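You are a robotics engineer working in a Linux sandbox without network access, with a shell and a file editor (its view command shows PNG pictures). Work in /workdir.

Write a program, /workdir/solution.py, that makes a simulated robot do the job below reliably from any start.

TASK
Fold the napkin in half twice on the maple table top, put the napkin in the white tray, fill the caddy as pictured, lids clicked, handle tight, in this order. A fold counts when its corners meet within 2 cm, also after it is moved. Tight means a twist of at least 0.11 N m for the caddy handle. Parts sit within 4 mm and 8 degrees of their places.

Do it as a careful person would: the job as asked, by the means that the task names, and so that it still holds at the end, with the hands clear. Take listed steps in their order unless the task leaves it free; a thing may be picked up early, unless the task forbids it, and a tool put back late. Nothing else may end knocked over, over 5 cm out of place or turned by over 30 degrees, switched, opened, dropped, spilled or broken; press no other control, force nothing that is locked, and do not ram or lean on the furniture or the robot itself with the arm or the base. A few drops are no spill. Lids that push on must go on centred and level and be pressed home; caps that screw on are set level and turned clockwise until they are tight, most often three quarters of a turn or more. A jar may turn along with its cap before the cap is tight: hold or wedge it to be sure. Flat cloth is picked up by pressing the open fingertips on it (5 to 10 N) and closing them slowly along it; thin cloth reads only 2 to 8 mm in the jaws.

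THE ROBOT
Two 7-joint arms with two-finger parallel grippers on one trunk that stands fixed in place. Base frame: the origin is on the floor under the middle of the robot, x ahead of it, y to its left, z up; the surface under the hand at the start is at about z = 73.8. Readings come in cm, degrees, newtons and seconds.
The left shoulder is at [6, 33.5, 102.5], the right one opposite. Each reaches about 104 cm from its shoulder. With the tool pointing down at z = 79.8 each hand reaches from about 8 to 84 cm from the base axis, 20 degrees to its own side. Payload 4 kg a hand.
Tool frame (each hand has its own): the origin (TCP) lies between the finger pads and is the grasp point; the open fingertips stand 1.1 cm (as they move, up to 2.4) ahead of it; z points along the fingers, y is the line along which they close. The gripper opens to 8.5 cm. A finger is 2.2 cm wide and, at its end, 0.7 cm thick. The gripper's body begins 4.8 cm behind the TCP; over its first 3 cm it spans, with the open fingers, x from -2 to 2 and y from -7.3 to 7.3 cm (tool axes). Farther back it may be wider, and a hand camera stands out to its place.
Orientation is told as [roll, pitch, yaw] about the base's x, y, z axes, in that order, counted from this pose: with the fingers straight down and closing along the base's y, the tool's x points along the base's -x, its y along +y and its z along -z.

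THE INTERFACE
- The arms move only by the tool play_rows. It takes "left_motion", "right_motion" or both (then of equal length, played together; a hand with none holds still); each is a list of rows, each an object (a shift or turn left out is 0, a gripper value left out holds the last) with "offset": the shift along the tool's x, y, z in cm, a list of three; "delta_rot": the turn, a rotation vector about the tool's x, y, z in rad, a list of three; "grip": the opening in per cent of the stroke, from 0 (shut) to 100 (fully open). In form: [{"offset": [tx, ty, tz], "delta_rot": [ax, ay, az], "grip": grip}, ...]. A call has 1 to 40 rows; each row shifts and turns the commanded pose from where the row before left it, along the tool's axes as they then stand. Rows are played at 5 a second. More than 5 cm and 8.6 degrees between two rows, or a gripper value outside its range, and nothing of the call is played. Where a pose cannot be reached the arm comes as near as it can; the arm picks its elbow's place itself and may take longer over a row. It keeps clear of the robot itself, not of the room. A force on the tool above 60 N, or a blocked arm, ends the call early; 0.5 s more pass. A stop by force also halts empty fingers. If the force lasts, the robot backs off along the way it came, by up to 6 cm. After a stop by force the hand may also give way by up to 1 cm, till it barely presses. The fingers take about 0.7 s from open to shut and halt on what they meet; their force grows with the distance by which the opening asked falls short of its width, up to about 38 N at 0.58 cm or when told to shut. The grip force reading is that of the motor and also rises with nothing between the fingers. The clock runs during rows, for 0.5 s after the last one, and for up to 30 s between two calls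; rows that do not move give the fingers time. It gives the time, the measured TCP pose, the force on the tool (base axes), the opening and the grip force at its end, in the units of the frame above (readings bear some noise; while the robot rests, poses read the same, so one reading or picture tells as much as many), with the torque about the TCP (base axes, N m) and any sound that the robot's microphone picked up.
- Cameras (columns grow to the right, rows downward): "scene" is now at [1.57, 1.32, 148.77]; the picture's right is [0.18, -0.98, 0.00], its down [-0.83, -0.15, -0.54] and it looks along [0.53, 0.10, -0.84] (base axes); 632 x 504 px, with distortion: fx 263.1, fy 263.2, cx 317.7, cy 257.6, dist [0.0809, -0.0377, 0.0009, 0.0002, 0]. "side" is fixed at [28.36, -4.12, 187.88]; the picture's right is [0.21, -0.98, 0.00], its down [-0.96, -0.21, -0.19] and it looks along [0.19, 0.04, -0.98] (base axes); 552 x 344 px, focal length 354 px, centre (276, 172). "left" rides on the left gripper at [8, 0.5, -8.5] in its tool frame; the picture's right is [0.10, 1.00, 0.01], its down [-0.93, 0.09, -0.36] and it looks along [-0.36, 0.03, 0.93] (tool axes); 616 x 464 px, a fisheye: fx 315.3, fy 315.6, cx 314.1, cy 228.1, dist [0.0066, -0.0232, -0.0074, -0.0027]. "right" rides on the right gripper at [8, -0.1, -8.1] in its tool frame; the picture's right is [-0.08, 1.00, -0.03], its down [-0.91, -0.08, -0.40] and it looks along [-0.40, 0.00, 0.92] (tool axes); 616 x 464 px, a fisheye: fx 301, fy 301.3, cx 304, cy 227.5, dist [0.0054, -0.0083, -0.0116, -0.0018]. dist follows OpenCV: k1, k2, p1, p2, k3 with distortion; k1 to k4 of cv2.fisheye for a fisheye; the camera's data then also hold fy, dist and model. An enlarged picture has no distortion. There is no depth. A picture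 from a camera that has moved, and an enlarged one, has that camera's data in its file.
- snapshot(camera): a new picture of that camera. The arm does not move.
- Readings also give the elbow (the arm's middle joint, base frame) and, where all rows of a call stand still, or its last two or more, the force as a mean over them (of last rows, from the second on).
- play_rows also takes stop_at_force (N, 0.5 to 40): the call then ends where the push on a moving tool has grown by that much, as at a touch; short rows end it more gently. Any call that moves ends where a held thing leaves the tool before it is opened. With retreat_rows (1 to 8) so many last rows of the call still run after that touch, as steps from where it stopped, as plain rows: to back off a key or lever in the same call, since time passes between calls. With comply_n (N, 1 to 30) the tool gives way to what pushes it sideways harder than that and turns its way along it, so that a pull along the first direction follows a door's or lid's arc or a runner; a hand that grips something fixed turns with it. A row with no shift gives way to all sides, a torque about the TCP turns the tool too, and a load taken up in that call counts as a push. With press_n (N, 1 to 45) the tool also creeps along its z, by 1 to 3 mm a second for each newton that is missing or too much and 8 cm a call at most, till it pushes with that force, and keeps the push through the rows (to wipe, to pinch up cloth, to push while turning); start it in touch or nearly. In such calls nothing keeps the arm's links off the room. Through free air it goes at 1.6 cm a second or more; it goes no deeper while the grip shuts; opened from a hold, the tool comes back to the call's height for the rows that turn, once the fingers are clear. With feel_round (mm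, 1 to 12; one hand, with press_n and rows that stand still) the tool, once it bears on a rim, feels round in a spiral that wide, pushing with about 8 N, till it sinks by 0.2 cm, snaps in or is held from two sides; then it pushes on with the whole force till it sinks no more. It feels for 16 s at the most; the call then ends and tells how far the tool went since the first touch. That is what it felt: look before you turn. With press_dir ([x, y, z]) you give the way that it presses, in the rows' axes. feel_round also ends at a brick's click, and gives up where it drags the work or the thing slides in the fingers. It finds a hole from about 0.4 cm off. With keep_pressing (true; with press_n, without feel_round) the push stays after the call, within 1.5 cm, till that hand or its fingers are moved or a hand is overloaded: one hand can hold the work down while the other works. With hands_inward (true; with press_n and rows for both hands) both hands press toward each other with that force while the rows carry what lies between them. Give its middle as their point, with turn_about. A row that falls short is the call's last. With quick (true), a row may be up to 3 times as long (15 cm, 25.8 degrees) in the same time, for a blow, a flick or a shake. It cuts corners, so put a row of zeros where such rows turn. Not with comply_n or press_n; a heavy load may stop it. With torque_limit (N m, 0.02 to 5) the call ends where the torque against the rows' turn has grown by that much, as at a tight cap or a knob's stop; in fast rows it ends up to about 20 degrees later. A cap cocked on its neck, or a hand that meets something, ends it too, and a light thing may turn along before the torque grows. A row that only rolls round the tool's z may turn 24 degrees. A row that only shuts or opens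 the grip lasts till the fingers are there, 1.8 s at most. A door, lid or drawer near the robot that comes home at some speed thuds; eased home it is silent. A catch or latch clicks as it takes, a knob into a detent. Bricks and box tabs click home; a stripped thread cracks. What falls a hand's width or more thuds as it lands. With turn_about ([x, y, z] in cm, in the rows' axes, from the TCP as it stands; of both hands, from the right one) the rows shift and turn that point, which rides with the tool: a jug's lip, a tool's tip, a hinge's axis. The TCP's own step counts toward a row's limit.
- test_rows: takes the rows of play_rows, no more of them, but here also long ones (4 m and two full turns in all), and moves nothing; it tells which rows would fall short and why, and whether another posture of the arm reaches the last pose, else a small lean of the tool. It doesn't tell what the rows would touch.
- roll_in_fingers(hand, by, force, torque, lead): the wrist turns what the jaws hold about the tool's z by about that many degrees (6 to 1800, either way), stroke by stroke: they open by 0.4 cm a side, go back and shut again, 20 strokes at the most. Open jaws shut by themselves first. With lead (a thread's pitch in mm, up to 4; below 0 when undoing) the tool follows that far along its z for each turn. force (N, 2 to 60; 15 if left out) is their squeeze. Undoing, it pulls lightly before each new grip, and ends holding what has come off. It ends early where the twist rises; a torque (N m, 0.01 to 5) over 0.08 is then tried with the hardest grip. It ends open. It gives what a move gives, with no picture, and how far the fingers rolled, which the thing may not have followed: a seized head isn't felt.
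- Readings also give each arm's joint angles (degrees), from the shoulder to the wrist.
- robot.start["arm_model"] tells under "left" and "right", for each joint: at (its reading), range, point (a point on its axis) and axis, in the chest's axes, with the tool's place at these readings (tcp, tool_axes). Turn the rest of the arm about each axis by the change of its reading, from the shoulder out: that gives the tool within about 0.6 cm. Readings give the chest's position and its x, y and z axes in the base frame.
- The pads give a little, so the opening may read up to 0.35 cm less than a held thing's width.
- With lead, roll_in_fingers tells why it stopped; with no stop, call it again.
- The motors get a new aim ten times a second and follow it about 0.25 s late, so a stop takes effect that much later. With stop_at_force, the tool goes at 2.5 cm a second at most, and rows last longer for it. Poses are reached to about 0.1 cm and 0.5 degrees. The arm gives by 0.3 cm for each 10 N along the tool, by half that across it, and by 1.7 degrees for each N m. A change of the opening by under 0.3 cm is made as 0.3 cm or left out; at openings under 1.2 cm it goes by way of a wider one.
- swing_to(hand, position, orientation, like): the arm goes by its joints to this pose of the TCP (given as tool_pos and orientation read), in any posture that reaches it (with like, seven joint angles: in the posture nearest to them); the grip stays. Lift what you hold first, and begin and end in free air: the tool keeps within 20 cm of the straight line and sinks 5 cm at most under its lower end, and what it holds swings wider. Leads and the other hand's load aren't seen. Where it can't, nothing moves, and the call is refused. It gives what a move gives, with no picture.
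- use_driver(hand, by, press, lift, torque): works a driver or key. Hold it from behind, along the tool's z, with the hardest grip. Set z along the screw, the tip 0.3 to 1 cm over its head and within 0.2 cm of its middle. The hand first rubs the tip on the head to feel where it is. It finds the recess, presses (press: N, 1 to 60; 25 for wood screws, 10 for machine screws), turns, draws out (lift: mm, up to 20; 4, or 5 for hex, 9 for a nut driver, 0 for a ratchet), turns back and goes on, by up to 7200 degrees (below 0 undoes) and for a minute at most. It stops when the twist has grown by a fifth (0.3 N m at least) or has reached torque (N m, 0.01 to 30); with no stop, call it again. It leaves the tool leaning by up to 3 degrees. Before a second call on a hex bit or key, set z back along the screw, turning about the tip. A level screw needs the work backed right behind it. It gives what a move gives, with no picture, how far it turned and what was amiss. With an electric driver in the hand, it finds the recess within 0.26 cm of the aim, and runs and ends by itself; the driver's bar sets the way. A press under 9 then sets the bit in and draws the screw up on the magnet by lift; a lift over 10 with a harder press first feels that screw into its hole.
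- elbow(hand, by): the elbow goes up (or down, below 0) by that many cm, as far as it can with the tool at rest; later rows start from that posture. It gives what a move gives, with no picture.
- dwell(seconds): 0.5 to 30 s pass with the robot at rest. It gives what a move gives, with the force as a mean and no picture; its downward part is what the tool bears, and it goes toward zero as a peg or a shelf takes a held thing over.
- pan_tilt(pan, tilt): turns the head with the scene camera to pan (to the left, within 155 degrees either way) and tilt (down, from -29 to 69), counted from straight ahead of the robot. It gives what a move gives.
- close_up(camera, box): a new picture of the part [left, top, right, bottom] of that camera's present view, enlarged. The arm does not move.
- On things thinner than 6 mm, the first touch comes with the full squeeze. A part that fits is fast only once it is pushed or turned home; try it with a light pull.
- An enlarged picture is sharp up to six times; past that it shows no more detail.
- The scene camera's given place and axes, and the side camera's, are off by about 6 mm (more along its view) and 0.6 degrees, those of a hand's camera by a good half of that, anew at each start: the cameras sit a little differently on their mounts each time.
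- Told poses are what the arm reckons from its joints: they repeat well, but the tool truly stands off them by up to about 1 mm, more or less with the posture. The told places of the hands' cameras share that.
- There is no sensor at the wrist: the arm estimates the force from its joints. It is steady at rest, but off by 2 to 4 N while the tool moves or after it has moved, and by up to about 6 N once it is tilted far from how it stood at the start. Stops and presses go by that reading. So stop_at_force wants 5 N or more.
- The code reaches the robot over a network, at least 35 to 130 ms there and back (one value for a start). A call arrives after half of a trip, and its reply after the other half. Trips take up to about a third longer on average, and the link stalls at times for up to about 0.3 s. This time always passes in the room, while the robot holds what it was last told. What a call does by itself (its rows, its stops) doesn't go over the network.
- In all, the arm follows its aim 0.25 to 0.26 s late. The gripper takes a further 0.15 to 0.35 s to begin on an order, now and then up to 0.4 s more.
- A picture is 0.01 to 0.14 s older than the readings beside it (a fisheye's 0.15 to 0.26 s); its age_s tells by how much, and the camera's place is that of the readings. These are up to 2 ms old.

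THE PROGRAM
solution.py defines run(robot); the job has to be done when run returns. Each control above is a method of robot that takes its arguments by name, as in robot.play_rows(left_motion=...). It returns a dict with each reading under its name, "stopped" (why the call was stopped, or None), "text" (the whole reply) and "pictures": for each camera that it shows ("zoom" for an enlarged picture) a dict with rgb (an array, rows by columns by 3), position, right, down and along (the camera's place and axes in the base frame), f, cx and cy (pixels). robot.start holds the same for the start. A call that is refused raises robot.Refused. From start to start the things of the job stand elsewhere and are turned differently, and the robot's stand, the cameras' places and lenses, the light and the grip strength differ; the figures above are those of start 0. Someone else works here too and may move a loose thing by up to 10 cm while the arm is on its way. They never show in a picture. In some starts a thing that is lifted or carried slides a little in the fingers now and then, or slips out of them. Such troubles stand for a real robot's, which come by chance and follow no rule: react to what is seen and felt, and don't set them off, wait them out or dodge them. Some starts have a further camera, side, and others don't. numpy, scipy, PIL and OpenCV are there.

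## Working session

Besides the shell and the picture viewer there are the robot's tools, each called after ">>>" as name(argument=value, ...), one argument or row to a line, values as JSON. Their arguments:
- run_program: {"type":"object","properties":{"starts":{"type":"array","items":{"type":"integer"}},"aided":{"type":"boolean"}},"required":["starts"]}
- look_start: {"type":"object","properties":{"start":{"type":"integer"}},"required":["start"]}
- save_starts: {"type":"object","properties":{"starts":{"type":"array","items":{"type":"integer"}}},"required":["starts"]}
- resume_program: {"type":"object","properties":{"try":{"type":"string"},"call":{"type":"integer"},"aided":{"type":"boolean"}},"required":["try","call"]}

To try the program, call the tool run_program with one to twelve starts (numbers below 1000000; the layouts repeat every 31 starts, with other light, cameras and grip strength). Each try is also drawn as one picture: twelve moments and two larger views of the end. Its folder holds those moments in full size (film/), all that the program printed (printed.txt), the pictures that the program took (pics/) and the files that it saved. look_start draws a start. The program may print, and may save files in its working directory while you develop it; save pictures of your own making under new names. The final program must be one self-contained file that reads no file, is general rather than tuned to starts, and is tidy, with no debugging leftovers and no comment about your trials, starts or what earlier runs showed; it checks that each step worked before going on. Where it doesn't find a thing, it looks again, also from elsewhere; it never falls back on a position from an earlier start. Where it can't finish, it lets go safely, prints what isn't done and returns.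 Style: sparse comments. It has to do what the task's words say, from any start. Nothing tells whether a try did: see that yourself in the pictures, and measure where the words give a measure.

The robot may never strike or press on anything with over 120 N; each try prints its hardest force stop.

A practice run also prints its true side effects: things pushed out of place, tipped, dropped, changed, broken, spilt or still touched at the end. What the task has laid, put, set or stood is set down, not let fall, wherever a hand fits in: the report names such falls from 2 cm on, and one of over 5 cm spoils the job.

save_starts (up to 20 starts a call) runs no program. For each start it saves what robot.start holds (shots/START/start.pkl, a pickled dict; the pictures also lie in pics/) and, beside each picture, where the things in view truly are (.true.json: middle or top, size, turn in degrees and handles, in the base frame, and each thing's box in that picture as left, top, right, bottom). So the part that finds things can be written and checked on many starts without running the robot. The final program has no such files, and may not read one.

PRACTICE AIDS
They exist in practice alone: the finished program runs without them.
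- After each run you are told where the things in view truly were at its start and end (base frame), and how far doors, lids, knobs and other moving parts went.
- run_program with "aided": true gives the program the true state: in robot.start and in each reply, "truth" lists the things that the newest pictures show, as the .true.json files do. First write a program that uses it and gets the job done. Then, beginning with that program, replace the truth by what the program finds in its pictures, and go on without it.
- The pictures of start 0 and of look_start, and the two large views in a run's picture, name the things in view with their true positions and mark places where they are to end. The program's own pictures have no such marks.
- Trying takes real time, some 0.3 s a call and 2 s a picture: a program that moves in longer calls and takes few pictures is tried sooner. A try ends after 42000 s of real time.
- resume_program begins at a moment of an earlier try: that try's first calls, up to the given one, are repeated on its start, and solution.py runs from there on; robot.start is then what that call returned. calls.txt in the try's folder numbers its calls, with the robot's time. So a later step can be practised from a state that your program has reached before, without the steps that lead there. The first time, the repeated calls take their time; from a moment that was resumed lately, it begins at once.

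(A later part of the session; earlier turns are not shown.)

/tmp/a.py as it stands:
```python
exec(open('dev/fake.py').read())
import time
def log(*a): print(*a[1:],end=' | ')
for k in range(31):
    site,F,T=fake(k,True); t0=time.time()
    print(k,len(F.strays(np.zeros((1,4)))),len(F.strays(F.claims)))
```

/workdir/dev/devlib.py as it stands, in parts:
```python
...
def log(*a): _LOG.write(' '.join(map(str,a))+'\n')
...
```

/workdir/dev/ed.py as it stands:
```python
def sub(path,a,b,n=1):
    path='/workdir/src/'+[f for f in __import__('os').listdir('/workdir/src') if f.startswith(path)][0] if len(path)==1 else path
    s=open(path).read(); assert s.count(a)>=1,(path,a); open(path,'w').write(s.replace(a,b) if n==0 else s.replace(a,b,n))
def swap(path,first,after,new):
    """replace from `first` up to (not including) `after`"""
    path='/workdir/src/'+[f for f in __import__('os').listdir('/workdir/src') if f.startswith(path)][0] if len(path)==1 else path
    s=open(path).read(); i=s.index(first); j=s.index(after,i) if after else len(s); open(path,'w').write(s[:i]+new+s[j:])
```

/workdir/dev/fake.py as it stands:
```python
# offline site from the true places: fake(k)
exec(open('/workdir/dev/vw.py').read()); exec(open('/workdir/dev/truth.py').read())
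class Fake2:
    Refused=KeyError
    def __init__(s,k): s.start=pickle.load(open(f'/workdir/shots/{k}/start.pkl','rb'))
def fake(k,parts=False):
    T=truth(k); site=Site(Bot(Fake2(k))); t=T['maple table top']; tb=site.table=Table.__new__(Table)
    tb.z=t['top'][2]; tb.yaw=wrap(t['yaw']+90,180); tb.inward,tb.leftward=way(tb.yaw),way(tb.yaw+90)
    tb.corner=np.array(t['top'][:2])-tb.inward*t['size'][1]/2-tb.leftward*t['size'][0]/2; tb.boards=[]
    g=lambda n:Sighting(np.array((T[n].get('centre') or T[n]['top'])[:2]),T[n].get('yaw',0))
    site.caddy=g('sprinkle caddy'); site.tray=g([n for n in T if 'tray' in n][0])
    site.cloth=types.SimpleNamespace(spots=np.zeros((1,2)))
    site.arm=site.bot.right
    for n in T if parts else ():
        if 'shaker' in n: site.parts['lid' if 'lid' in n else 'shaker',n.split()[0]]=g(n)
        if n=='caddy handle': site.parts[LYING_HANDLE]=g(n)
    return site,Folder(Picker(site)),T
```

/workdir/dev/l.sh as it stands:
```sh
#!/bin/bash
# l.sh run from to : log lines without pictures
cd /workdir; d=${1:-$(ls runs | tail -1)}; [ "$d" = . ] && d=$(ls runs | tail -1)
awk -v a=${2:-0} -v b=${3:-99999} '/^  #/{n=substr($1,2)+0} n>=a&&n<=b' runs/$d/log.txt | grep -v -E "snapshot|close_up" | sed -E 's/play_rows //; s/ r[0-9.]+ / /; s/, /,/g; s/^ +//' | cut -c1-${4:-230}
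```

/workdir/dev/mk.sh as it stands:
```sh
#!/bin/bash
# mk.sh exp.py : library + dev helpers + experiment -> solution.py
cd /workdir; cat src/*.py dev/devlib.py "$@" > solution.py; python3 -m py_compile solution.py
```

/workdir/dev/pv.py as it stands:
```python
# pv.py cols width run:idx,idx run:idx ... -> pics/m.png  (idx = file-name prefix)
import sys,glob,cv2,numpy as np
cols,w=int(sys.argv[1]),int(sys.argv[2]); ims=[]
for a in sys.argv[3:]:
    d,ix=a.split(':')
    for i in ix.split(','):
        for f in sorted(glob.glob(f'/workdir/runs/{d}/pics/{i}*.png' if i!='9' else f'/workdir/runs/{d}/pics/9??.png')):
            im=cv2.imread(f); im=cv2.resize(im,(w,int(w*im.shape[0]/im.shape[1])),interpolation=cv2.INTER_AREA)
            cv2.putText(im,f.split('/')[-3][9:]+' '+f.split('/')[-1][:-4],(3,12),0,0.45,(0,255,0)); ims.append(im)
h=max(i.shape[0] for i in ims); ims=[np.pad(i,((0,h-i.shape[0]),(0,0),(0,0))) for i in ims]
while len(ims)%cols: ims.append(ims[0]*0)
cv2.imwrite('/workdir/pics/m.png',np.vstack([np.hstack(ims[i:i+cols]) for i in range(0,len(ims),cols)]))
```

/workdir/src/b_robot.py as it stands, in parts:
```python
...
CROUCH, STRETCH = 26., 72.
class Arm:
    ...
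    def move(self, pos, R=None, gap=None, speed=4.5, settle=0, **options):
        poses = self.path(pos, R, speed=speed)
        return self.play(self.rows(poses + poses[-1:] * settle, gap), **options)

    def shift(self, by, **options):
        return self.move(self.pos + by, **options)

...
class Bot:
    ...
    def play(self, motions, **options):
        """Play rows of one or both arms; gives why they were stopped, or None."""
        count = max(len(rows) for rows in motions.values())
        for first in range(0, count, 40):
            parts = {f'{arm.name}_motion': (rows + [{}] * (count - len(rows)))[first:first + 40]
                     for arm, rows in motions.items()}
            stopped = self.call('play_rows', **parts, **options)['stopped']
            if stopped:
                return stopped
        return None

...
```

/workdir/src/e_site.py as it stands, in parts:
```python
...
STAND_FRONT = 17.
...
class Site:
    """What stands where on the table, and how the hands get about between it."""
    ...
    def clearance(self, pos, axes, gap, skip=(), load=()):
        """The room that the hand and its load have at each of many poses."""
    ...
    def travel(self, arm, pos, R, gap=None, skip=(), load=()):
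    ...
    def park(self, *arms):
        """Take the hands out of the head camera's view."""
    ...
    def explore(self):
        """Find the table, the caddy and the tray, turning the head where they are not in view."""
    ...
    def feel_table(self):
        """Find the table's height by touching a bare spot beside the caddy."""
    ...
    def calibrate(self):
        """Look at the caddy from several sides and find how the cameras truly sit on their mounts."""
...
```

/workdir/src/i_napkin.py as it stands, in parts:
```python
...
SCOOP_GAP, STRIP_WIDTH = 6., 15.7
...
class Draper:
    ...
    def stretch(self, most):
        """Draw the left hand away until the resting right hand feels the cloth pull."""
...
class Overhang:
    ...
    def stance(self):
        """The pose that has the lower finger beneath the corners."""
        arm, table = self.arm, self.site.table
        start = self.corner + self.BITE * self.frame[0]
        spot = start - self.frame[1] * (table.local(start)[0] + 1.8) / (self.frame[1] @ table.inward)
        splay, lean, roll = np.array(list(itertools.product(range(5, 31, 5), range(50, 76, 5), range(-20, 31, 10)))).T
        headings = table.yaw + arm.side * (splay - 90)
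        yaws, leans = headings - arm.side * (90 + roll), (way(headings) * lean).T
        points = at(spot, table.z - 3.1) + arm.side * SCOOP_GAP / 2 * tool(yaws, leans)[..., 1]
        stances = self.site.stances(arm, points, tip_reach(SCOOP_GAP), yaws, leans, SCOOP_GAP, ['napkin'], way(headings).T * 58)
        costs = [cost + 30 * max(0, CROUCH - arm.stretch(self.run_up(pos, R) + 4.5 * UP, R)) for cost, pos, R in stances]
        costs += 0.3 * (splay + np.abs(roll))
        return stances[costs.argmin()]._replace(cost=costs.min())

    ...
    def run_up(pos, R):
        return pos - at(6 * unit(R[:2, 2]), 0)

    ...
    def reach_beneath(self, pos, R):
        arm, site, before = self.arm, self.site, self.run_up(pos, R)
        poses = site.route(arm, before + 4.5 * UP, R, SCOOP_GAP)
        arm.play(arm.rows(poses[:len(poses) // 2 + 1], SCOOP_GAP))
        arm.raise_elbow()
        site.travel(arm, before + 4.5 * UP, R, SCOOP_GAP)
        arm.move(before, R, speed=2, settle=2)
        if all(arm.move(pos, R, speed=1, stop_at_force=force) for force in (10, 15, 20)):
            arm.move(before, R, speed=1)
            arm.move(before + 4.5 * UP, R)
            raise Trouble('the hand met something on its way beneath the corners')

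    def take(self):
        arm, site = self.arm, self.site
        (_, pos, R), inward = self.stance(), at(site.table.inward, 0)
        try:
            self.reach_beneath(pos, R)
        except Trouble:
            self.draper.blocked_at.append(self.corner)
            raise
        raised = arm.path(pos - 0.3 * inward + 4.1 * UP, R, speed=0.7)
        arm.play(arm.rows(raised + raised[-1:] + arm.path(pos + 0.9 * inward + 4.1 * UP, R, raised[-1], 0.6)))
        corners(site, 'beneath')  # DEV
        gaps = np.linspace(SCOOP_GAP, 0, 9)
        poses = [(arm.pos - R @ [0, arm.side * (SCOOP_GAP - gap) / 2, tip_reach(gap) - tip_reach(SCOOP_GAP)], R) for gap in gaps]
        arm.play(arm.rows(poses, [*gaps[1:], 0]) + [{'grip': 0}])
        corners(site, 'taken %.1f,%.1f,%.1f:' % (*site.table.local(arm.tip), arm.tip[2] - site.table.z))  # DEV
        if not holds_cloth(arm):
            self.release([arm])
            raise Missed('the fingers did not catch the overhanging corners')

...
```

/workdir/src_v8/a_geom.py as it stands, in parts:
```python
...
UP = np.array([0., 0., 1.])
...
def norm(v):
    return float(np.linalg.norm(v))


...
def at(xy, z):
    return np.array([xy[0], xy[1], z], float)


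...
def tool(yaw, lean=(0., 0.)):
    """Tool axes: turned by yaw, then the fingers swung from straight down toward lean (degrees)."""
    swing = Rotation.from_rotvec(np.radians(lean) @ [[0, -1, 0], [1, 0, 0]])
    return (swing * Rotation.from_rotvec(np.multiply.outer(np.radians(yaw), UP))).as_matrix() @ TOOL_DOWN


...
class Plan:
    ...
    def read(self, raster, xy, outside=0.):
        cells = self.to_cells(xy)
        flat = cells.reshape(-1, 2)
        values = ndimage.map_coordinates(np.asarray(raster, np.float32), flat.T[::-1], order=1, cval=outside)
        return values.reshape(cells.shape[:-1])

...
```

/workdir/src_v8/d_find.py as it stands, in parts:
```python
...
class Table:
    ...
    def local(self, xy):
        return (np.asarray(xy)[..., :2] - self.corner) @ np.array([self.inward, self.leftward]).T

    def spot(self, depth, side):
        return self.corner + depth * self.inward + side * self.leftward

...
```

>>> run_program(
  starts=[5,8,3,17,12,23,30,4],
  aided=true,
)

```text
start 5: the program ran to its end; ended at 190 s after 113 calls; force stops 0; side effects: none; picture: runs/104_start5/film.png
truly, at the start (base frame, cm): napkin middle [50.8, 9.5, 75.6], its own corners [[43.2, 17.7, 73.5], [47.5, 11.5, 73.6], [54.5, 6.5, 75.1], [47.1, 11.2, 73.5]], 20% lying open; maple table top top [56.5, 44.9, 73.4], turned -83.0 degrees; tray top [46.1, 32.6, 73.8], turned -79.0 degrees; sprinkle caddy middle [62.0, -17.8, 75.2], turned 108.0 degrees; pink sprinkle shaker middle [40.9, -37.2, 76.4], turned 108.0 degrees; blue sprinkle shaker middle [42.9, -29.1, 76.4], turned 47.0 degrees; yellow sprinkle shaker middle [40.1, 1.2, 76.4], turned -121.0 degrees; purple sprinkle shaker middle [50.1, -25.2, 76.4], turned 17.0 degrees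; pink shaker lid middle [41.7, -5.7, 74.1], turned 75.0 degrees; blue shaker lid middle [39.0, -14.5, 74.1], turned 113.0 degrees; yellow shaker lid middle [48.1, -18.6, 74.1], turned -139.0 degrees; purple shaker lid middle [32.9, -15.1, 74.1], turned 52.0 degrees; caddy handle middle [66.2, -31.6, 74.8], turned -30.0 degrees; white tray middle [46.1, 32.6, 74.4], turned -79.0 degrees; caddy leaflet middle [82.1, -10.6, 86.7], turned -92.0 degrees
truly, at the end (base frame, cm): napkin middle [50.8, 9.5, 75.6], its own corners [[43.2, 17.7, 73.5], [47.5, 11.5, 73.6], [54.5, 6.5, 75.1], [47.1, 11.2, 73.5]], 20% lying open; maple table top top [56.5, 44.9, 73.4], turned -83.0 degrees; tray top [46.1, 32.6, 73.8], turned -79.0 degrees; sprinkle caddy middle [62.0, -17.8, 75.2], turned 108.0 degrees; pink sprinkle shaker middle [40.9, -37.2, 76.4], turned 108.0 degrees; blue sprinkle shaker middle [42.9, -29.1, 76.4], turned 47.0 degrees; yellow sprinkle shaker middle [51.9, -32.8, 76.4], turned -135.0 degrees; purple sprinkle shaker middle [50.1, -25.2, 76.4], turned 17.0 degrees; pink shaker lid middle [58.0, -33.3, 74.1], turned 41.0 degrees; blue shaker lid middle [46.0, -34.6, 74.1], turned 69.0 degrees; yellow shaker lid middle [52.5, -20.8, 74.1], turned -173.0 degrees; purple shaker lid middle [68.3, -26.9, 74.1], turned 69.0 degrees; caddy handle middle [66.2, -31.6, 74.8], turned -30.0 degrees; white pack middle [27.0, 53.1, 74.5], turned -126.0 degrees; pink pack middle [32.4, 63.2, 74.5], turned -81.0 degrees; brown pack middle [44.8, 64.7, 74.5], turned -85.0 degrees

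start 8: the program ran to its end; ended at 153 s after 91 calls; force stops 0; side effects: none; picture: runs/104_start8/film.png
truly, at the start (base frame, cm): napkin middle [54.6, 7.7, 77.0], its own corners [[47.2, 18.5, 76.5], [49.5, 10.0, 75.0], [65.7, 3.3, 75.3], [50.2, 8.1, 75.3]], 23% lying open; maple table top top [63.7, 44.2, 75.0], turned -88.0 degrees; tray top [46.8, 33.1, 75.4], turned -117.0 degrees; sprinkle caddy middle [61.5, -16.3, 76.8], turned -91.0 degrees; pink sprinkle shaker middle [61.3, -26.6, 78.0], turned -22.0 degrees; blue sprinkle shaker middle [47.3, -5.0, 78.0], turned -82.0 degrees; yellow sprinkle shaker middle [71.0, -30.0, 78.0], turned 100.0 degrees; purple sprinkle shaker middle [48.6, -21.4, 78.0], turned -10.0 degrees; pink shaker lid middle [36.7, -8.8, 75.7], turned -121.0 degrees; blue shaker lid middle [49.1, -34.4, 75.7], turned -72.0 degrees; yellow shaker lid middle [41.0, -36.4, 75.7], turned -53.0 degrees; purple shaker lid middle [40.7, -19.4, 75.7], turned -165.0 degrees; caddy handle middle [41.0, -26.6, 76.4], turned 49.0 degrees; white tray middle [46.8, 33.1, 76.0], turned -117.0 degrees
truly, at the end (base frame, cm): napkin middle [54.6, 7.7, 77.0], its own corners [[47.2, 18.5, 76.5], [49.5, 10.0, 75.0], [65.7, 3.3, 75.3], [50.2, 8.1, 75.3]], 23% lying open; maple table top top [63.7, 44.2, 75.0], turned -88.0 degrees; tray top [46.8, 33.1, 75.4], turned -117.0 degrees; sprinkle caddy middle [61.5, -16.3, 76.8], turned -91.0 degrees; pink sprinkle shaker middle [61.3, -26.6, 78.0], turned -22.0 degrees; blue sprinkle shaker middle [56.4, -32.7, 78.0], turned -111.0 degrees; yellow sprinkle shaker middle [71.0, -30.0, 78.0], turned 100.0 degrees; purple sprinkle shaker middle [48.6, -21.4, 78.0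], turned -10.0 degrees; pink shaker lid middle [64.3, -32.6, 75.7], turned -179.0 degrees; blue shaker lid middle [49.1, -34.4, 75.7], turned -72.0 degrees; yellow shaker lid middle [41.0, -36.4, 75.7], turned -53.0 degrees; purple shaker lid middle [51.2, -27.8, 75.7], turned 176.0 degrees; caddy handle middle [41.0, -26.6, 76.4], turned 49.0 degrees; pink pack middle [41.3, 64.5, 76.0], turned -86.0 degrees; white pack middle [42.2, 57.1, 76.0], turned -59.0 degrees; pink pretzel box left front ear middle [38.4, 78.4, 75.1], turned to -0.0 degrees (shut 90.0, open 0.0)
truly, parts that move: pink pretzel box left front ear turns from 90 (shut) to 0 (open) degrees: -0 at the start, -0 to -0 on the way, -0 at the end

start 3: the program ran to its end; ended at 194 s after 110 calls; force stops 0; side effects: none; picture: runs/104_start3/film.png
truly, at the start (base frame, cm): napkin middle [58.1, 0.8, 75.1], its own corners [[53.9, 13.7, 74.1], [52.5, 1.8, 73.2], [67.8, -8.3, 73.2], [54.8, 3.0, 77.9]], 24% lying open; maple table top top [60.5, 39.5, 73.1], turned -84.0 degrees; tray top [45.6, 26.8, 73.5], turned -98.0 degrees; sprinkle caddy middle [62.2, -24.9, 74.9], turned -109.0 degrees; pink sprinkle shaker middle [52.4, -41.8, 76.1], turned 84.0 degrees; blue sprinkle shaker middle [38.2, -26.3, 76.1], turned -55.0 degrees; yellow sprinkle shaker middle [57.4, -40.4, 76.1], turned 12.0 degrees; purple sprinkle shaker middle [42.0, -17.4, 76.1], turned 0.0 degrees; pink shaker lid middle [48.3, -31.7, 73.8], turned 136.0 degrees; blue shaker lid middle [45.0, -25.3, 73.8], turned 21.0 degrees; yellow shaker lid middle [43.3, -40.2, 73.8], turned -39.0 degrees; purple shaker lid middle [48.6, -19.1, 73.8], turned -50.0 degrees; caddy handle middle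 [69.2, -36.0, 74.5], turned 47.0 degrees; white tray middle [45.6, 26.8, 74.1], turned -98.0 degrees; caddy leaflet middle [81.6, -6.2, 86.4], turned -86.0 degrees; blue pack middle [51.2, 44.2, 74.2], turned -21.0 degrees
truly, at the end (base frame, cm): napkin middle [58.1, 0.8, 75.1], its own corners [[53.9, 13.7, 74.1], [52.5, 1.8, 73.2], [67.8, -8.3, 73.2], [54.8, 3.0, 77.9]], 24% lying open; maple table top top [60.5, 39.5, 73.1], turned -84.0 degrees; tray top [45.6, 26.8, 73.5], turned -98.0 degrees; sprinkle caddy middle [62.2, -24.9, 74.9], turned -109.0 degrees; pink sprinkle shaker middle [52.4, -41.8, 76.1], turned 84.0 degrees; blue sprinkle shaker middle [61.3, -36.6, 76.1], turned -59.0 degrees; yellow sprinkle shaker middle [57.4, -40.4, 76.1], turned 12.0 degrees; purple sprinkle shaker middle [55.0, -34.2, 76.1], turned 36.0 degrees; pink shaker lid middle [48.3, -31.7, 73.8], turned 136.0 degrees; blue shaker lid middle [73.6, -38.2, 73.8], turned -12.0 degrees; yellow shaker lid middle [43.3, -40.2, 73.8], turned -39.0 degrees; purple shaker lid middle [48.3, -38.0, 73.8], turned -84.0 degrees; caddy handle middle [69.2, -36.0, 74.5], turned 47.0 degrees; white pack middle [32.5, 51.8, 74.2], turned -96.0 degrees; pink pack middle [36.6, 57.9, 74.2], turned -82.0 degrees; brown pack middle [49.0, 59.3, 74.2], turned -86.0 degrees

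start 17: the program ran to its end; ended at 176 s after 103 calls; force stops 0; side effects: none; picture: runs/104_start17/film.png
truly, at the start (base frame, cm): napkin middle [57.1, 2.0, 76.0], its own corners [[47.2, 8.8, 75.3], [51.8, 3.3, 74.3], [69.9, -3.5, 74.9], [53.5, 3.7, 75.6]], 24% lying open; maple table top top [67.6, 37.4, 74.3], turned -90.0 degrees; tray top [53.9, 24.6, 74.7], turned -81.0 degrees; sprinkle caddy middle [62.5, -21.9, 76.1], turned 179.0 degrees; pink sprinkle shaker middle [43.7, -6.3, 77.3], turned -77.0 degrees; blue sprinkle shaker middle [50.3, -26.5, 77.3], turned -151.0 degrees; yellow sprinkle shaker middle [36.4, -38.7, 77.3], turned -73.0 degrees; purple sprinkle shaker middle [47.3, -12.1, 77.3], turned -29.0 degrees; pink shaker lid middle [44.8, -36.2, 75.0], turned -97.0 degrees; blue shaker lid middle [55.1, -37.4, 75.0], turned -106.0 degrees; yellow shaker lid middle [61.0, -34.9, 75.0], turned -29.0 degrees; purple shaker lid middle [43.2, -25.1, 75.0], turned -111.0 degrees; caddy handle middle [70.9, -40.4, 75.7], turned 50.0 degrees; white tray middle [53.9, 24.6, 75.3], turned -81.0 degrees
truly, at the end (base frame, cm): napkin middle [57.1, 2.0, 76.0], its own corners [[47.2, 8.8, 75.3], [51.8, 3.3, 74.3], [69.9, -3.5, 74.9], [53.5, 3.7, 75.6]], 24% lying open; maple table top top [67.6, 37.4, 74.3], turned -90.0 degrees; tray top [53.9, 24.6, 74.7], turned -81.0 degrees; sprinkle caddy middle [62.5, -21.9, 76.1], turned 179.0 degrees; pink sprinkle shaker middle [63.6, -40.1, 77.3], turned -158.0 degrees; blue sprinkle shaker middle [49.6, -40.0, 77.3], turned -161.0 degrees; yellow sprinkle shaker middle [36.4, -38.7, 77.3], turned -73.0 degrees; purple sprinkle shaker middle [39.6, -33.8, 77.3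], turned -29.0 degrees; pink shaker lid middle [44.8, -36.2, 75.0], turned -97.0 degrees; blue shaker lid middle [55.1, -37.4, 75.0], turned -106.0 degrees; yellow shaker lid middle [61.0, -34.9, 75.0], turned -29.0 degrees; purple shaker lid middle [67.7, -34.1, 75.0], turned -161.0 degrees; caddy handle middle [70.9, -40.4, 75.7], turned 50.0 degrees; white pack middle [43.9, 49.2, 75.3], turned -53.0 degrees; pink pack middle [46.0, 58.4, 75.3], turned -88.0 degrees; pink pretzel box left front ear middle [43.5, 72.4, 74.4], turned to -0.0 degrees (shut 90.0, open 0.0)
truly, parts that move: pink pretzel box left front ear turns from 90 (shut) to 0 (open) degrees: -0 at the start, -0 to -0 on the way, -0 at the end

start 12: the program ran to its end; ended at 193 s after 113 calls; force stops 0; side effects: none; picture: runs/104_start12/film.png
truly, at the start (base frame, cm): napkin middle [60.8, 19.6, 77.0], its own corners [[55.5, 32.3, 77.2], [55.8, 21.4, 74.9], [70.3, 8.2, 76.9], [55.5, 24.1, 77.3]], 23% lying open; maple table top top [63.3, 58.2, 74.8], turned -84.0 degrees; tray top [52.5, 42.8, 75.2], turned -91.0 degrees; sprinkle caddy middle [64.3, -6.5, 76.6], turned -101.0 degrees; pink sprinkle shaker middle [48.3, -6.1, 77.8], turned -70.0 degrees; blue sprinkle shaker middle [42.8, -18.5, 77.8], turned -139.0 degrees; yellow sprinkle shaker middle [50.1, 3.6, 77.8], turned 167.0 degrees; purple sprinkle shaker middle [53.1, -11.7, 77.8], turned -133.0 degrees; pink shaker lid middle [46.1, 9.1, 75.5], turned -165.0 degrees; blue shaker lid middle [42.8, -1.0, 75.5], turned -75.0 degrees; yellow shaker lid middle [42.0, -9.2, 75.5], turned -93.0 degrees; purple shaker lid middle [65.4, -19.2, 75.5], turned -77.0 degrees; caddy handle middle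 [52.0, -23.2, 76.2], turned -102.0 degrees; white tray middle [52.5, 42.8, 75.8], turned -91.0 degrees; caddy leaflet middle [86.6, 12.1, 88.1], turned -71.0 degrees
truly, at the end (base frame, cm): napkin middle [60.8, 19.6, 77.0], its own corners [[55.5, 32.3, 77.2], [55.8, 21.4, 74.9], [70.3, 8.2, 76.9], [55.5, 24.1, 77.3]], 23% lying open; maple table top top [63.3, 58.2, 74.8], turned -84.0 degrees; tray top [52.5, 42.8, 75.2], turned -91.0 degrees; sprinkle caddy middle [64.3, -6.5, 76.6], turned -101.0 degrees; pink sprinkle shaker middle [42.8, -23.3, 77.8], turned -73.0 degrees; blue sprinkle shaker middle [42.8, -18.5, 77.8], turned -139.0 degrees; yellow sprinkle shaker middle [46.6, -12.9, 77.8], turned 154.0 degrees; purple sprinkle shaker middle [53.1, -11.7, 77.8], turned -133.0 degrees; pink shaker lid middle [59.1, -17.6, 75.5], turned 171.0 degrees; blue shaker lid middle [50.0, -16.6, 75.5], turned 171.0 degrees; yellow shaker lid middle [72.3, -18.1, 75.5], turned -136.0 degrees; purple shaker lid middle [65.4, -19.2, 75.5], turned -77.0 degrees; caddy handle middle [52.0, -23.2, 76.2], turned -102.0 degrees; white pack middle [37.4, 67.8, 75.9], turned -101.0 degrees; pink pack middle [39.4, 76.6, 75.9], turned -82.0 degrees; pink pretzel box left front ear middle [35.3, 90.2, 74.9], turned to -0.0 degrees (shut 90.0, open 0.0)
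truly, parts that move: pink pretzel box left front ear turns from 90 (shut) to 0 (open) degrees: -0 at the start, -0 to -0 on the way, -0 at the end

start 23: the program ran to its end; ended at 137 s after 80 calls; force stops 0; side effects: none; picture: runs/104_start23/film.png
truly, at the start (base frame, cm): napkin middle [51.7, 3.1, 77.3], its own corners [[49.9, 15.8, 75.9], [48.2, 5.3, 74.9], [61.0, -6.8, 74.9], [48.2, 4.1, 77.0]], 22% lying open; maple table top top [62.0, 36.8, 74.8], turned -92.0 degrees; tray top [56.8, 26.5, 75.2], turned -103.0 degrees; sprinkle caddy middle [53.8, -25.2, 76.6], turned -103.0 degrees; pink sprinkle shaker middle [56.5, -41.6, 77.8], turned -30.0 degrees; blue sprinkle shaker middle [33.9, -20.4, 77.8], turned 78.0 degrees; yellow sprinkle shaker middle [32.9, -26.3, 77.8], turned -29.0 degrees; purple sprinkle shaker middle [28.8, -17.4, 77.8], turned 56.0 degrees; pink shaker lid middle [49.4, -44.8, 75.5], turned 77.0 degrees; blue shaker lid middle [37.6, -39.7, 75.5], turned -112.0 degrees; yellow shaker lid middle [39.2, -23.4, 75.5], turned -30.0 degrees; purple shaker lid middle [44.1, -4.6, 75.5], turned 75.0 degrees; caddy handle middle [46.6, -33.9, 76.2], turned 124.0 degrees; white tray middle [56.8, 26.5, 75.8], turned -103.0 degrees; caddy leaflet middle [73.3, -17.3, 88.1], turned -94.0 degrees
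truly, at the end (base frame, cm): napkin middle [51.7, 2.9, 77.2], its own corners [[49.6, 15.8, 76.1], [48.2, 5.3, 74.9], [61.0, -6.8, 74.9], [47.7, 3.0, 76.3]], 22% lying open; maple table top top [62.0, 36.8, 74.8], turned -92.0 degrees; tray top [56.8, 26.5, 75.2], turned -103.0 degrees; sprinkle caddy middle [53.8, -25.2, 76.6], turned -103.0 degrees; pink sprinkle shaker middle [56.5, -41.6, 77.8], turned -30.0 degrees; blue sprinkle shaker middle [33.9, -20.4, 77.8], turned 78.0 degrees; yellow sprinkle shaker middle [32.9, -26.3, 77.8], turned -29.0 degrees; purple sprinkle shaker middle [37.1, -32.0, 77.8], turned 54.0 degrees; pink shaker lid middle [49.4, -44.8, 75.5], turned 77.0 degrees; blue shaker lid middle [37.6, -39.7, 75.5], turned -112.0 degrees; yellow shaker lid middle [39.2, -23.4, 75.5], turned -30.0 degrees; purple shaker lid middle [43.9, -40.3, 75.5], turned 73.0 degrees; caddy handle middle [46.6, -33.9, 76.2], turned 124.0 degrees; pink pack middle [41.0, 58.5, 75.9], turned -90.0 degrees; white pack middle [39.5, 46.1, 75.9], turned -70.0 degrees; brown pack middle [53.5, 58.1, 75.9], turned -94.0 degrees

start 30: the program ran to its end; ended at 169 s after 102 calls; force stops 0; side effects: none; picture: runs/104_start30/film.png
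truly, at the start (base frame, cm): napkin middle [50.8, 47.1, 75.7], its own corners [[40.6, 48.2, 73.6], [46.3, 45.5, 73.6], [64.8, 47.0, 73.6], [46.3, 44.9, 73.6]], 24% lying open; maple table top top [32.9, 80.8, 73.5], turned -47.0 degrees; tray top [34.7, 68.3, 73.9], turned -26.0 degrees; sprinkle caddy middle [72.6, 34.2, 75.3], turned -56.0 degrees; pink sprinkle shaker middle [59.9, 29.0, 76.5], turned 37.0 degrees; blue sprinkle shaker middle [61.3, 22.6, 76.5], turned -154.0 degrees; yellow sprinkle shaker middle [54.8, 12.1, 76.5], turned 54.0 degrees; purple sprinkle shaker middle [40.5, 35.0, 76.5], turned 31.0 degrees; pink shaker lid middle [66.0, 5.3, 74.2], turned -77.0 degrees; blue shaker lid middle [42.0, 27.7, 74.2], turned 92.0 degrees; yellow shaker lid middle [55.9, 20.0, 74.2], turned -132.0 degrees; purple shaker lid middle [63.5, 13.8, 74.2], turned 139.0 degrees; caddy handle middle [80.2, 24.0, 74.9], turned -154.0 degrees; white tray middle [34.7, 68.3, 74.5], turned -26.0 degrees
truly, at the end (base frame, cm): napkin middle [50.8, 47.1, 75.7], its own corners [[40.6, 48.2, 73.6], [46.3, 45.5, 73.6], [64.8, 47.0, 73.6], [46.3, 44.9, 73.6]], 24% lying open; maple table top top [32.9, 80.8, 73.5], turned -47.0 degrees; tray top [34.7, 68.3, 73.9], turned -26.0 degrees; sprinkle caddy middle [72.6, 34.2, 75.3], turned -56.0 degrees; pink sprinkle shaker middle [64.5, 18.8, 76.5], turned 50.0 degrees; blue sprinkle shaker middle [61.3, 22.6, 76.5], turned -154.0 degrees; yellow sprinkle shaker middle [70.8, 12.2, 76.5], turned 58.0 degrees; purple sprinkle shaker middle [69.5, 19.4, 76.5], turned 5.0 degrees; pink shaker lid middle [66.0, 5.3, 74.2], turned -77.0 degrees; blue shaker lid middle [60.7, 8.3, 74.2], turned 115.0 degrees; yellow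 shaker lid middle [55.9, 20.0, 74.2], turned -132.0 degrees; purple shaker lid middle [63.5, 13.8, 74.2], turned 139.0 degrees; caddy handle middle [80.2, 24.0, 74.9], turned -154.0 degrees; white pack middle [5.8, 74.0, 74.6], turned -62.0 degrees; pink pack middle [2.7, 81.0, 74.6], turned -45.0 degrees; blue pack middle [21.3, 82.2, 74.6], turned 0.0 degrees

start 4: the program ran to its end; ended at 156 s after 91 calls; force stops 0; side effects: none; picture: runs/104_start4/film.png
truly, at the start (base frame, cm): napkin middle [60.5, -7.7, 76.7], its own corners [[59.4, 5.2, 76.0], [56.6, -3.8, 74.6], [70.0, -18.1, 74.6], [56.6, -7.2, 76.9]], 22% lying open; maple table top top [73.9, 27.3, 74.6], turned -94.0 degrees; tray top [54.9, 19.1, 75.0], turned -87.0 degrees; sprinkle caddy middle [61.1, -32.4, 76.4], turned -84.0 degrees; pink sprinkle shaker middle [60.9, -46.1, 77.6], turned 173.0 degrees; blue sprinkle shaker middle [71.9, -46.3, 77.6], turned -165.0 degrees; yellow sprinkle shaker middle [43.3, -36.5, 77.6], turned -168.0 degrees; purple sprinkle shaker middle [47.9, -48.3, 77.6], turned 100.0 degrees; pink shaker lid middle [36.2, -31.5, 75.3], turned 95.0 degrees; blue shaker lid middle [54.4, -50.7, 75.3], turned 52.0 degrees; yellow shaker lid middle [41.5, -42.3, 75.3], turned -55.0 degrees; purple shaker lid middle [51.3, -10.6, 75.3], turned -59.0 degrees; caddy handle middle [45.1, -25.3, 76.0], turned 67.0 degrees; white tray middle [54.9, 19.1, 75.6], turned -87.0 degrees
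truly, at the end (base frame, cm): napkin middle [60.5, -7.7, 76.7], its own corners [[59.4, 5.2, 76.0], [56.6, -3.8, 74.6], [70.0, -18.1, 74.6], [56.6, -7.2, 76.9]], 22% lying open; maple table top top [73.9, 27.3, 74.6], turned -94.0 degrees; tray top [54.9, 19.1, 75.0], turned -87.0 degrees; sprinkle caddy middle [61.1, -32.4, 76.4], turned -84.0 degrees; pink sprinkle shaker middle [60.9, -46.1, 77.6], turned 173.0 degrees; blue sprinkle shaker middle [72.0, -45.7, 77.6], turned -165.0 degrees; yellow sprinkle shaker middle [43.3, -36.5, 77.6], turned -168.0 degrees; purple sprinkle shaker middle [47.9, -48.3, 77.6], turned 100.0 degrees; pink shaker lid middle [73.0, -34.4, 75.3], turned 121.0 degrees; blue shaker lid middle [54.4, -50.7, 75.3], turned 52.0 degrees; yellow shaker lid middle [41.5, -42.3, 75.3], turned -55.0 degrees; purple shaker lid middle [49.6, -40.8, 75.3], turned -123.0 degrees; caddy handle middle [71.1, -51.8, 75.9], turned -92.0 degrees; white pack middle [49.6, 39.6, 75.6], turned -101.0 degrees; pink pack middle [53.7, 49.8, 75.6], turned -92.0 degrees; pink pretzel box left front ear middle [52.1, 63.9, 74.7], turned to -0.0 degrees (shut 90.0, open 0.0)
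truly, parts that move: pink pretzel box left front ear turns from 90 (shut) to 0 (open) degrees: -0 at the start, -0 to -0 on the way, -0 at the end
```

```bash
cd /workdir; for d in $(ls runs | tail -8); do echo "== $d"; grep -E "^EDGE|^place|^clear|^T |^PRINT|Error|swing_to|stop_at_force': (10|15|20)" runs/$d/log.txt | sed -E "s/play_rows //; s/ r[0-9.]+ / /; s/, /,/g; s/^ +//; s/: the force.*//; s/.'stop_at_force'://; s/the fingers did not catch the overhanging corners/ok/" | cut -c1-140 | tr '\n' '|'; echo; done
```

```text
== 104_start12
EDGE [-0.36 -0.47 -0.58]|place Turner left 54 93|place Tower left 50 83|clear True 137.5|place Turner right 28 27|#93  10} t156.4 R [33.75,0.6,75.16] [-54.8,-8.5,175.7] F[-0.6,-1.1,-0.9] g6.04 j[-31,100,-72,131,-52,-29,57] |T ok|place Tower left 50 35|#105  10} t179.8 L [31.19,18.56,75.16] [70.0,0.1,-168.8] F[1.6,1.5,1.7] g6.04 j[-64,85,-31,135,-64,23,107] |T ok|
== 104_start17
EDGE [-1.15 -0.93 -0.72]|place Turner left 50 89|place Tower left 32 49|clear True 115.1|place Turner right 20 41|#82  10} t134.4 R [29.2,-24.0,74.17] [-72.8,28.8,173.1] F[-1.4,0.1,-0.8] g6.0 j[-77,88,-26,130,-38,31,120] |T ok|place Tower left 30 12|#95  10} t161.0 L [30.88,-17.66,74.75] [60.0,0.0,-165.6] F[-0.9,3.8,2.6] g6.04 j[44,65,-12,129,-162,68,107] |T ok|
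== 104_start23
EDGE [-0.7  -0.67 -0.63]|place Turner left 71 52|place Tower left 65 72|clear True 83.6|place Turner left 71 28|#60  10} t101.4 L [25.27,24.34,75.2] [69.8,-0.2,-177.4] F[-1.0,1.1,-0.9] g6.05 j[-52,74,-4,131,-52,50,108] |T ok|place Tower left 65 48|#72  10} t123.6 L [25.01,18.36,75.22] [69.9,-0.1,-177.1] F[-1.2,0.4,-2.2] g6.05 j[-50,79,-11,138,-67,40,120] |T ok|
== 104_start3
EDGE [-0.45 -0.52 -0.58]|place Turner right 30 78|place Tower left 30 61|clear True 109.6|place Turner right 26 19|#82  10} t128.3 R [30.96,-20.19,73.5] [-59.6,-8.4,176.1] F[1.8,2.5,-0.2] g6.08 j[-35,68,-7,131,-68,46,97] |T ok|place Tower left 30 13|#95  10} t151.8 L [30.63,-20.43,73.56] [59.9,-0.3,-158.9] F[1.0,0.4,-2.0] g6.04 j[56,66,-7,126,-174,70,98] |T ok|#110 swing_to  t193.6 L [33.63,54.41,107.09] [0.2,0.1,-142.2] F[0.5,0.8,-0.3] g4.49 j[-53,6,-17,96,2,78,-2] |
== 104_start30
EDGE [-0.37 -0.49 -0.61]|place Turner right 31 82|place Tower left 55 87|clear True 113.8|place Turner right 31 37|#81  10} t133.7 R [41.6,18.74,74.02] [-59.9,-0.4,-151.6] F[-2.1,1.0,-1.0] g6.04 j[15,75,-29,77,-47,46,42] |T ok|place Tower left 55 51|#94  10} t155.4 L [22.93,37.52,78.43] [70.0,-0.1,-131.8] F[-0.5,0.5,1.4] g6.0 j[-101,71,1,139,-49,49,114] |T ok|
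== 104_start4
EDGE [-0.78 -0.79 -0.8 ]|place Turner left 54 104|place Tower left 44 32|clear True 100.8|place Turner right 28 44|#70  10} t120.0 R [33.65,-24.46,74.97] [-70.3,0.1,161.2] F[2.5,1.3,0.7] g6.05 j[-58,77,-13,132,-69,46,112] |T ok|place Tower left 44 8|#83  10} t142.8 L [34.77,-12.24,75.03] [60.2,0.1,-169.1] F[-1.1,-1.4,0.9] g6.05 j[40,64,2,130,-143,72,98] |T ok|
== 104_start5
EDGE [-1.27 -1.07 -0.87]|place Turner right 27 106|place Tower left 27 78|clear True 133.0|place Turner right 23 30|#93  10} t150.8 R [27.05,-18.35,73.82] [-69.8,0.3,-178.4] F[1.7,-2.3,-0.2] g5.96 j[-63,86,-32,131,-28,24,76] |T ok|place Tower left 27 18|#105  10} t175.5 L [27.38,-18.46,73.89] [50.0,0.0,-158.4] F[-3.4,3.6,-2.1] g6.05 j[74,58,9,129,-174,57,81] |T ok|
== 104_start8
EDGE [-1.13 -0.92 -0.72]|place Turner left 57 87|place Tower left 31 69|clear True 97.3|place Turner right 25 44|#71  10} t115.5 R [29.08,-13.7,75.46] [-69.9,-0.2,176.6] F[4.0,-4.5,3.4] g6.08 j[-62,92,-41,136,-50,9,90] |T ok|place Tower left 31 33|#83  10} t139.4 L [30.01,-11.78,75.23] [48.3,-15.4,-160.3] F[-0.2,1.1,0.9] g6.05 j[42,56,-4,133,-146,55,79] |T ok|
```

```bash
cd /workdir && dev/l.sh 104_start30 90 97 150; cat > dev/d3.py <<'E'
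@guarded
def run(bot):
    site=Site(bot)
    site.explore(); site.feel_table(); site.calibrate(); tb=site.table; arm=bot.left; site.park()
    for t,h in ((50,-0.6),(50,-1.5),(66,-1.5)):
        R=tool(tb.yaw+180); p=at(tb.spot(-3.5,t),tb.z+h+2.35)
        site.travel(arm,p+8*UP,R,0); arm.move(p,R,speed=1.5)
        st=arm.shift(at(4.5*tb.inward,0),speed=0.15,stop_at_force=7); log('EDGE',t,h,tb.local(arm.tip)[0]+1.1,arm.force,bool(st))
        arm.move(p,R); arm.shift(8*UP)
E
dev/mk.sh dev/d3.py; grep -n TABLE_THICK src/d_find.py | head -1
```

```text
#90  t149.7 L [18.98,47.52,89.11] [46.2,-8.6,-123.2] F[-0.5,0.4,1.1] g6.0 j[-76,29,29,134,-38,71,76] 
#91 elbow {'by': 25} t151.0 L [18.94,47.59,89.06] [45.9,-8.4,-123.2] F[-0.6,0.5,0.6] g6.0 j[-87,27,14,134,-36,66,70] 
#92  t153.9 L [22.92,37.53,78.43] [70.0,-0.1,-131.8] F[-0.5,0.5,1.4] g6.0 j[-101,71,1,139,-49,49,114] 
#93  t154.7 L [22.93,37.52,78.43] [70.0,-0.1,-131.8] F[-0.6,0.5,1.4] g6.0 j[-101,71,1,139,-49,49,114] 
#94 {'stop_at_force': 10} t155.4 L [22.93,37.52,78.43] [70.0,-0.1,-131.8] F[-0.5,0.5,1.4] g6.0 j[-101,71,1,139,-49,49,114] 
#95  t158.4 L [28.24,34.09,78.14] [70.1,-0.2,-131.8] F[-2.8,-0.4,1.2] g6.0 j[-106,80,-19,144,-62,28,116] 
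beneath 17.7,54.9,0.0 20.0,49.0,0.0 34.5,37.4,0.0 19.6,48.6,0.0 g 6.0 4.52 call 96
#97  t161.0 L [27.05,35.11,75.45] [69.9,0.0,-131.5] F[-0.6,-0.6,3.4] g0.0 j[-106,82,-15,140,-57,30,115] 
188:TABLE_DEPTH, TABLE_THICKNESS = 67., 2.5
```

>>> run_program(
  starts=[17,14],
  aided=true,
)

```text
start 17: the program ran to its end; ended at 78 s after 39 calls; force stops 0; side effects: none; picture: runs/105_start17/film.png
truly, at the start (base frame, cm): napkin middle [57.1, 2.0, 76.0], its own corners [[47.2, 8.8, 75.3], [51.8, 3.3, 74.3], [69.9, -3.5, 74.9], [53.5, 3.7, 75.6]], 24% lying open; maple table top top [67.6, 37.4, 74.3], turned -90.0 degrees; tray top [53.9, 24.6, 74.7], turned -81.0 degrees; sprinkle caddy middle [62.5, -21.9, 76.1], turned 179.0 degrees; pink sprinkle shaker middle [43.7, -6.3, 77.3], turned -77.0 degrees; blue sprinkle shaker middle [50.3, -26.5, 77.3], turned -151.0 degrees; yellow sprinkle shaker middle [36.4, -38.7, 77.3], turned -73.0 degrees; purple sprinkle shaker middle [47.3, -12.1, 77.3], turned -29.0 degrees; pink shaker lid middle [44.8, -36.2, 75.0], turned -97.0 degrees; blue shaker lid middle [55.1, -37.4, 75.0], turned -106.0 degrees; yellow shaker lid middle [61.0, -34.9, 75.0], turned -29.0 degrees; purple shaker lid middle [43.2, -25.1, 75.0], turned -111.0 degrees; caddy handle middle [70.9, -40.4, 75.7], turned 50.0 degrees; white tray middle [53.9, 24.6, 75.3], turned -81.0 degrees
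truly, at the end (base frame, cm): napkin middle [57.1, 2.0, 76.0], its own corners [[47.2, 8.8, 75.3], [51.8, 3.3, 74.3], [69.9, -3.5, 74.9], [53.5, 3.7, 75.6]], 24% lying open; maple table top top [67.6, 37.4, 74.3], turned -90.0 degrees; tray top [53.9, 24.6, 74.7], turned -81.0 degrees; sprinkle caddy middle [62.5, -21.9, 76.1], turned 179.0 degrees; pink sprinkle shaker middle [43.7, -6.3, 77.3], turned -77.0 degrees; blue sprinkle shaker middle [50.3, -26.5, 77.3], turned -151.0 degrees; yellow sprinkle shaker middle [36.4, -38.7, 77.3], turned -73.0 degrees; purple sprinkle shaker middle [47.3, -12.1, 77.3], turned -29.0 degrees; pink shaker lid middle [44.8, -36.2, 75.0], turned -97.0 degrees; blue shaker lid middle [55.1, -37.4, 75.0], turned -106.0 degrees; yellow shaker lid middle [61.0, -34.9, 75.0], turned -29.0 degrees; purple shaker lid middle [43.2, -25.1, 75.0], turned -111.0 degrees; caddy handle middle [70.9, -40.4, 75.7], turned 50.0 degrees; white tray middle [53.9, 24.6, 75.3], turned -81.0 degrees; white pack middle [43.9, 49.2, 75.3], turned -53.0 degrees; blue pack middle [55.7, 43.8, 75.3], turned -85.0 degrees
truly, parts that move: pink pretzel box left front ear turns from 90 (shut) to 0 (open) degrees: -0 at the start, -0 to -0 on the way, -0 at the end

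start 14: the program ran to its end; ended at 82 s after 39 calls; force stops 0; side effects: none; picture: runs/105_start14/film.png
truly, at the start (base frame, cm): napkin middle [66.9, -11.5, 75.4], its own corners [[63.3, 0.6, 73.9], [60.5, -7.8, 73.6], [77.6, -22.3, 73.1], [62.7, -8.1, 75.9]], 23% lying open; maple table top top [85.1, 27.9, 73.1], turned -97.0 degrees; tray top [80.6, 12.8, 73.5], turned -103.0 degrees; sprinkle caddy middle [72.2, -33.7, 74.9], turned -34.0 degrees; pink sprinkle shaker middle [71.6, -48.4, 76.1], turned 104.0 degrees; blue sprinkle shaker middle [57.8, -39.7, 76.1], turned 136.0 degrees; yellow sprinkle shaker middle [60.1, -14.9, 76.1], turned -113.0 degrees; purple sprinkle shaker middle [77.6, -47.3, 76.1], turned -99.0 degrees; pink shaker lid middle [49.5, -18.4, 73.8], turned -92.0 degrees; blue shaker lid middle [46.3, -45.8, 73.8], turned -87.0 degrees; yellow shaker lid middle [53.9, -48.9, 73.8], turned -75.0 degrees; purple shaker lid middle [45.6, -33.1, 73.8], turned -54.0 degrees; caddy handle middle [62.3, -47.5, 74.5], turned -121.0 degrees; white tray middle [80.6, 12.8, 74.1], turned -103.0 degrees
truly, at the end (base frame, cm): napkin middle [66.9, -11.5, 75.4], its own corners [[63.3, 0.6, 73.9], [60.5, -7.8, 73.6], [77.6, -22.3, 73.1], [62.7, -8.1, 75.9]], 23% lying open; maple table top top [85.1, 27.9, 73.1], turned -97.0 degrees; tray top [80.6, 12.8, 73.5], turned -103.0 degrees; sprinkle caddy middle [72.2, -33.7, 74.9], turned -34.0 degrees; pink sprinkle shaker middle [71.6, -48.4, 76.1], turned 104.0 degrees; blue sprinkle shaker middle [57.8, -39.7, 76.1], turned 136.0 degrees; yellow sprinkle shaker middle [60.1, -14.9, 76.1], turned -113.0 degrees; purple sprinkle shaker middle [77.6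, -47.3, 76.1], turned -99.0 degrees; pink shaker lid middle [49.5, -18.4, 73.8], turned -92.0 degrees; blue shaker lid middle [46.3, -45.8, 73.8], turned -87.0 degrees; yellow shaker lid middle [53.9, -48.9, 73.8], turned -75.0 degrees; purple shaker lid middle [45.6, -33.1, 73.8], turned -54.0 degrees; caddy handle middle [62.3, -47.5, 74.5], turned -121.0 degrees; white pack middle [64.9, 42.5, 74.1], turned -100.0 degrees; white tray middle [80.6, 12.8, 74.1], turned -103.0 degrees; blue pack middle [77.3, 41.0, 74.1], turned -93.0 degrees
```

```bash
cd /workdir && grep -h -E "^EDGE|Error" runs/105*/log.txt
```

```text
EDGE 50 -0.6 -0.3443465048570138 [-0.6  1.8  0. ] True
EDGE 50 -1.5 -0.3452345446819878 [-0.1 -0.5 -0.1] True
EDGE 66 -1.5 -0.4135256824112561 [-1.5  2.2 -1.3] True
EDGE 50 -0.6 -0.479954808391027 [-1.5 -0.7  0.4] True
EDGE 50 -1.5 -0.5029860514048239 [-2.1 -0.5  0.9] True
EDGE 66 -1.5 -0.5538653891043905 [-0.9 -0.6  0.8] True
```

```bash
cd /workdir && python3 - <<'E'
exec(open('dev/ed.py').read())
sub('i',"""        costs = [cost + 30 * max(0, CROUCH - arm.stretch(self.run_up(pos, R) + 4.5 * UP, R)) for cost, pos, R in stances]
        costs += 0.3 * (splay + np.abs(roll))
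""","""        starts = np.array([self.run_up(pos, R) for _, pos, R in stances])
        room = self.site.clearance(starts, tool(yaws, leans), SCOOP_GAP, ['napkin'])
        costs = [cost + 30 * max(0, CROUCH - arm.stretch(start + 4.5 * UP, R)) for (cost, _, R), start in zip(stances, starts)]
        costs += 0.3 * (splay + np.abs(roll)) + 80 * np.maximum(0, 0.5 - room) + 20 * np.maximum(0, STAND_FRONT + 7 - starts[:, 0])
""")
sub('i',"""        if all(arm.move(pos, R, speed=1, stop_at_force=force) for force in (10, 15, 20)):
""","""        if all(arm.move(pos, R, speed=1, stop_at_force=force) for force in (10, 15, 20)) or norm(arm.pos - pos) > 0.8:
""")
E
sed -i 's/for k in range(31)/for k in (5,22,23,29,30)/' /tmp/a.py; python3 /tmp/a.py; python3 dev/pv.py 5 320 103_start10:909,914 103_start8:905,908,912 103_start19:907,910,918 103_start3:903 103_start17:903
```

```text
Turner right 28 83 | Tower left 26 77 | 5 4 5
Turner right 34 70 | Tower left 52 75 | 22 2 2
Turner left 67 71 | Tower left 63 71 | 23 2 2
Turner left 65 79 | Tower left 67 76 | 29 4 4
Turner right 28 94 | Tower left 52 122 | 30 3 5
```

View /workdir/pics/m.png

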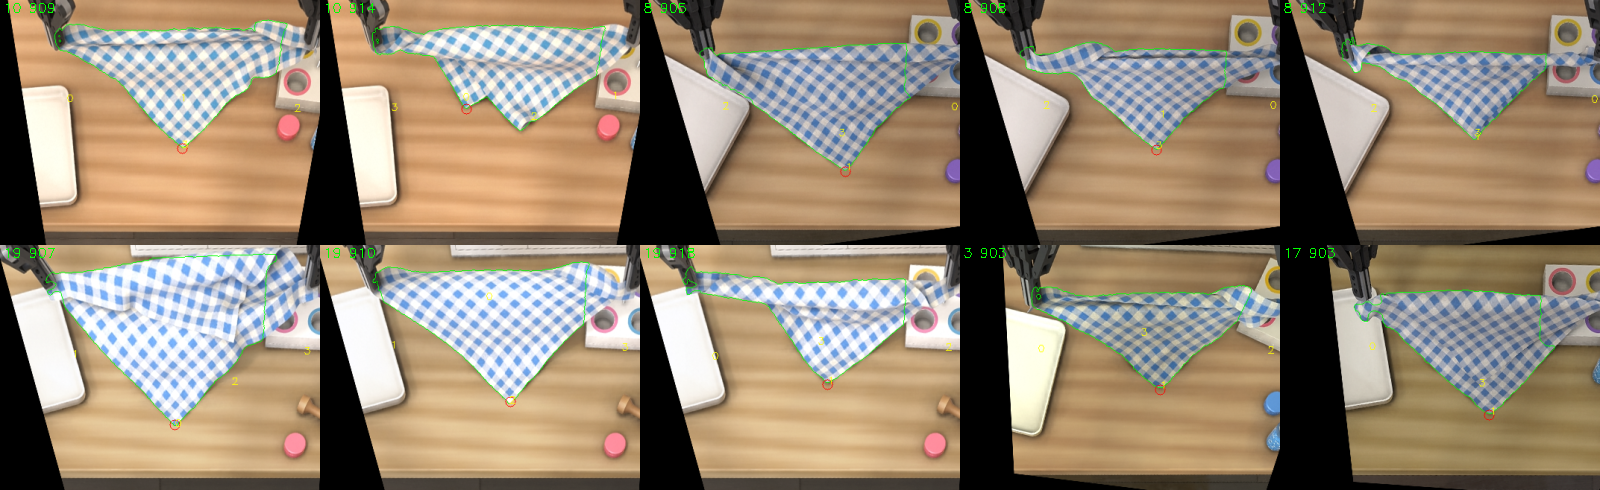

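```bash
cd /workdir && python3 dev/pv.py 5 320 103_start10:906,908,911,913,917 103_start8:907,909,918,920 103_start3:904 103_start19:904,912,915 103_start3:906 103_start12:903
```

```text
(no output)
```

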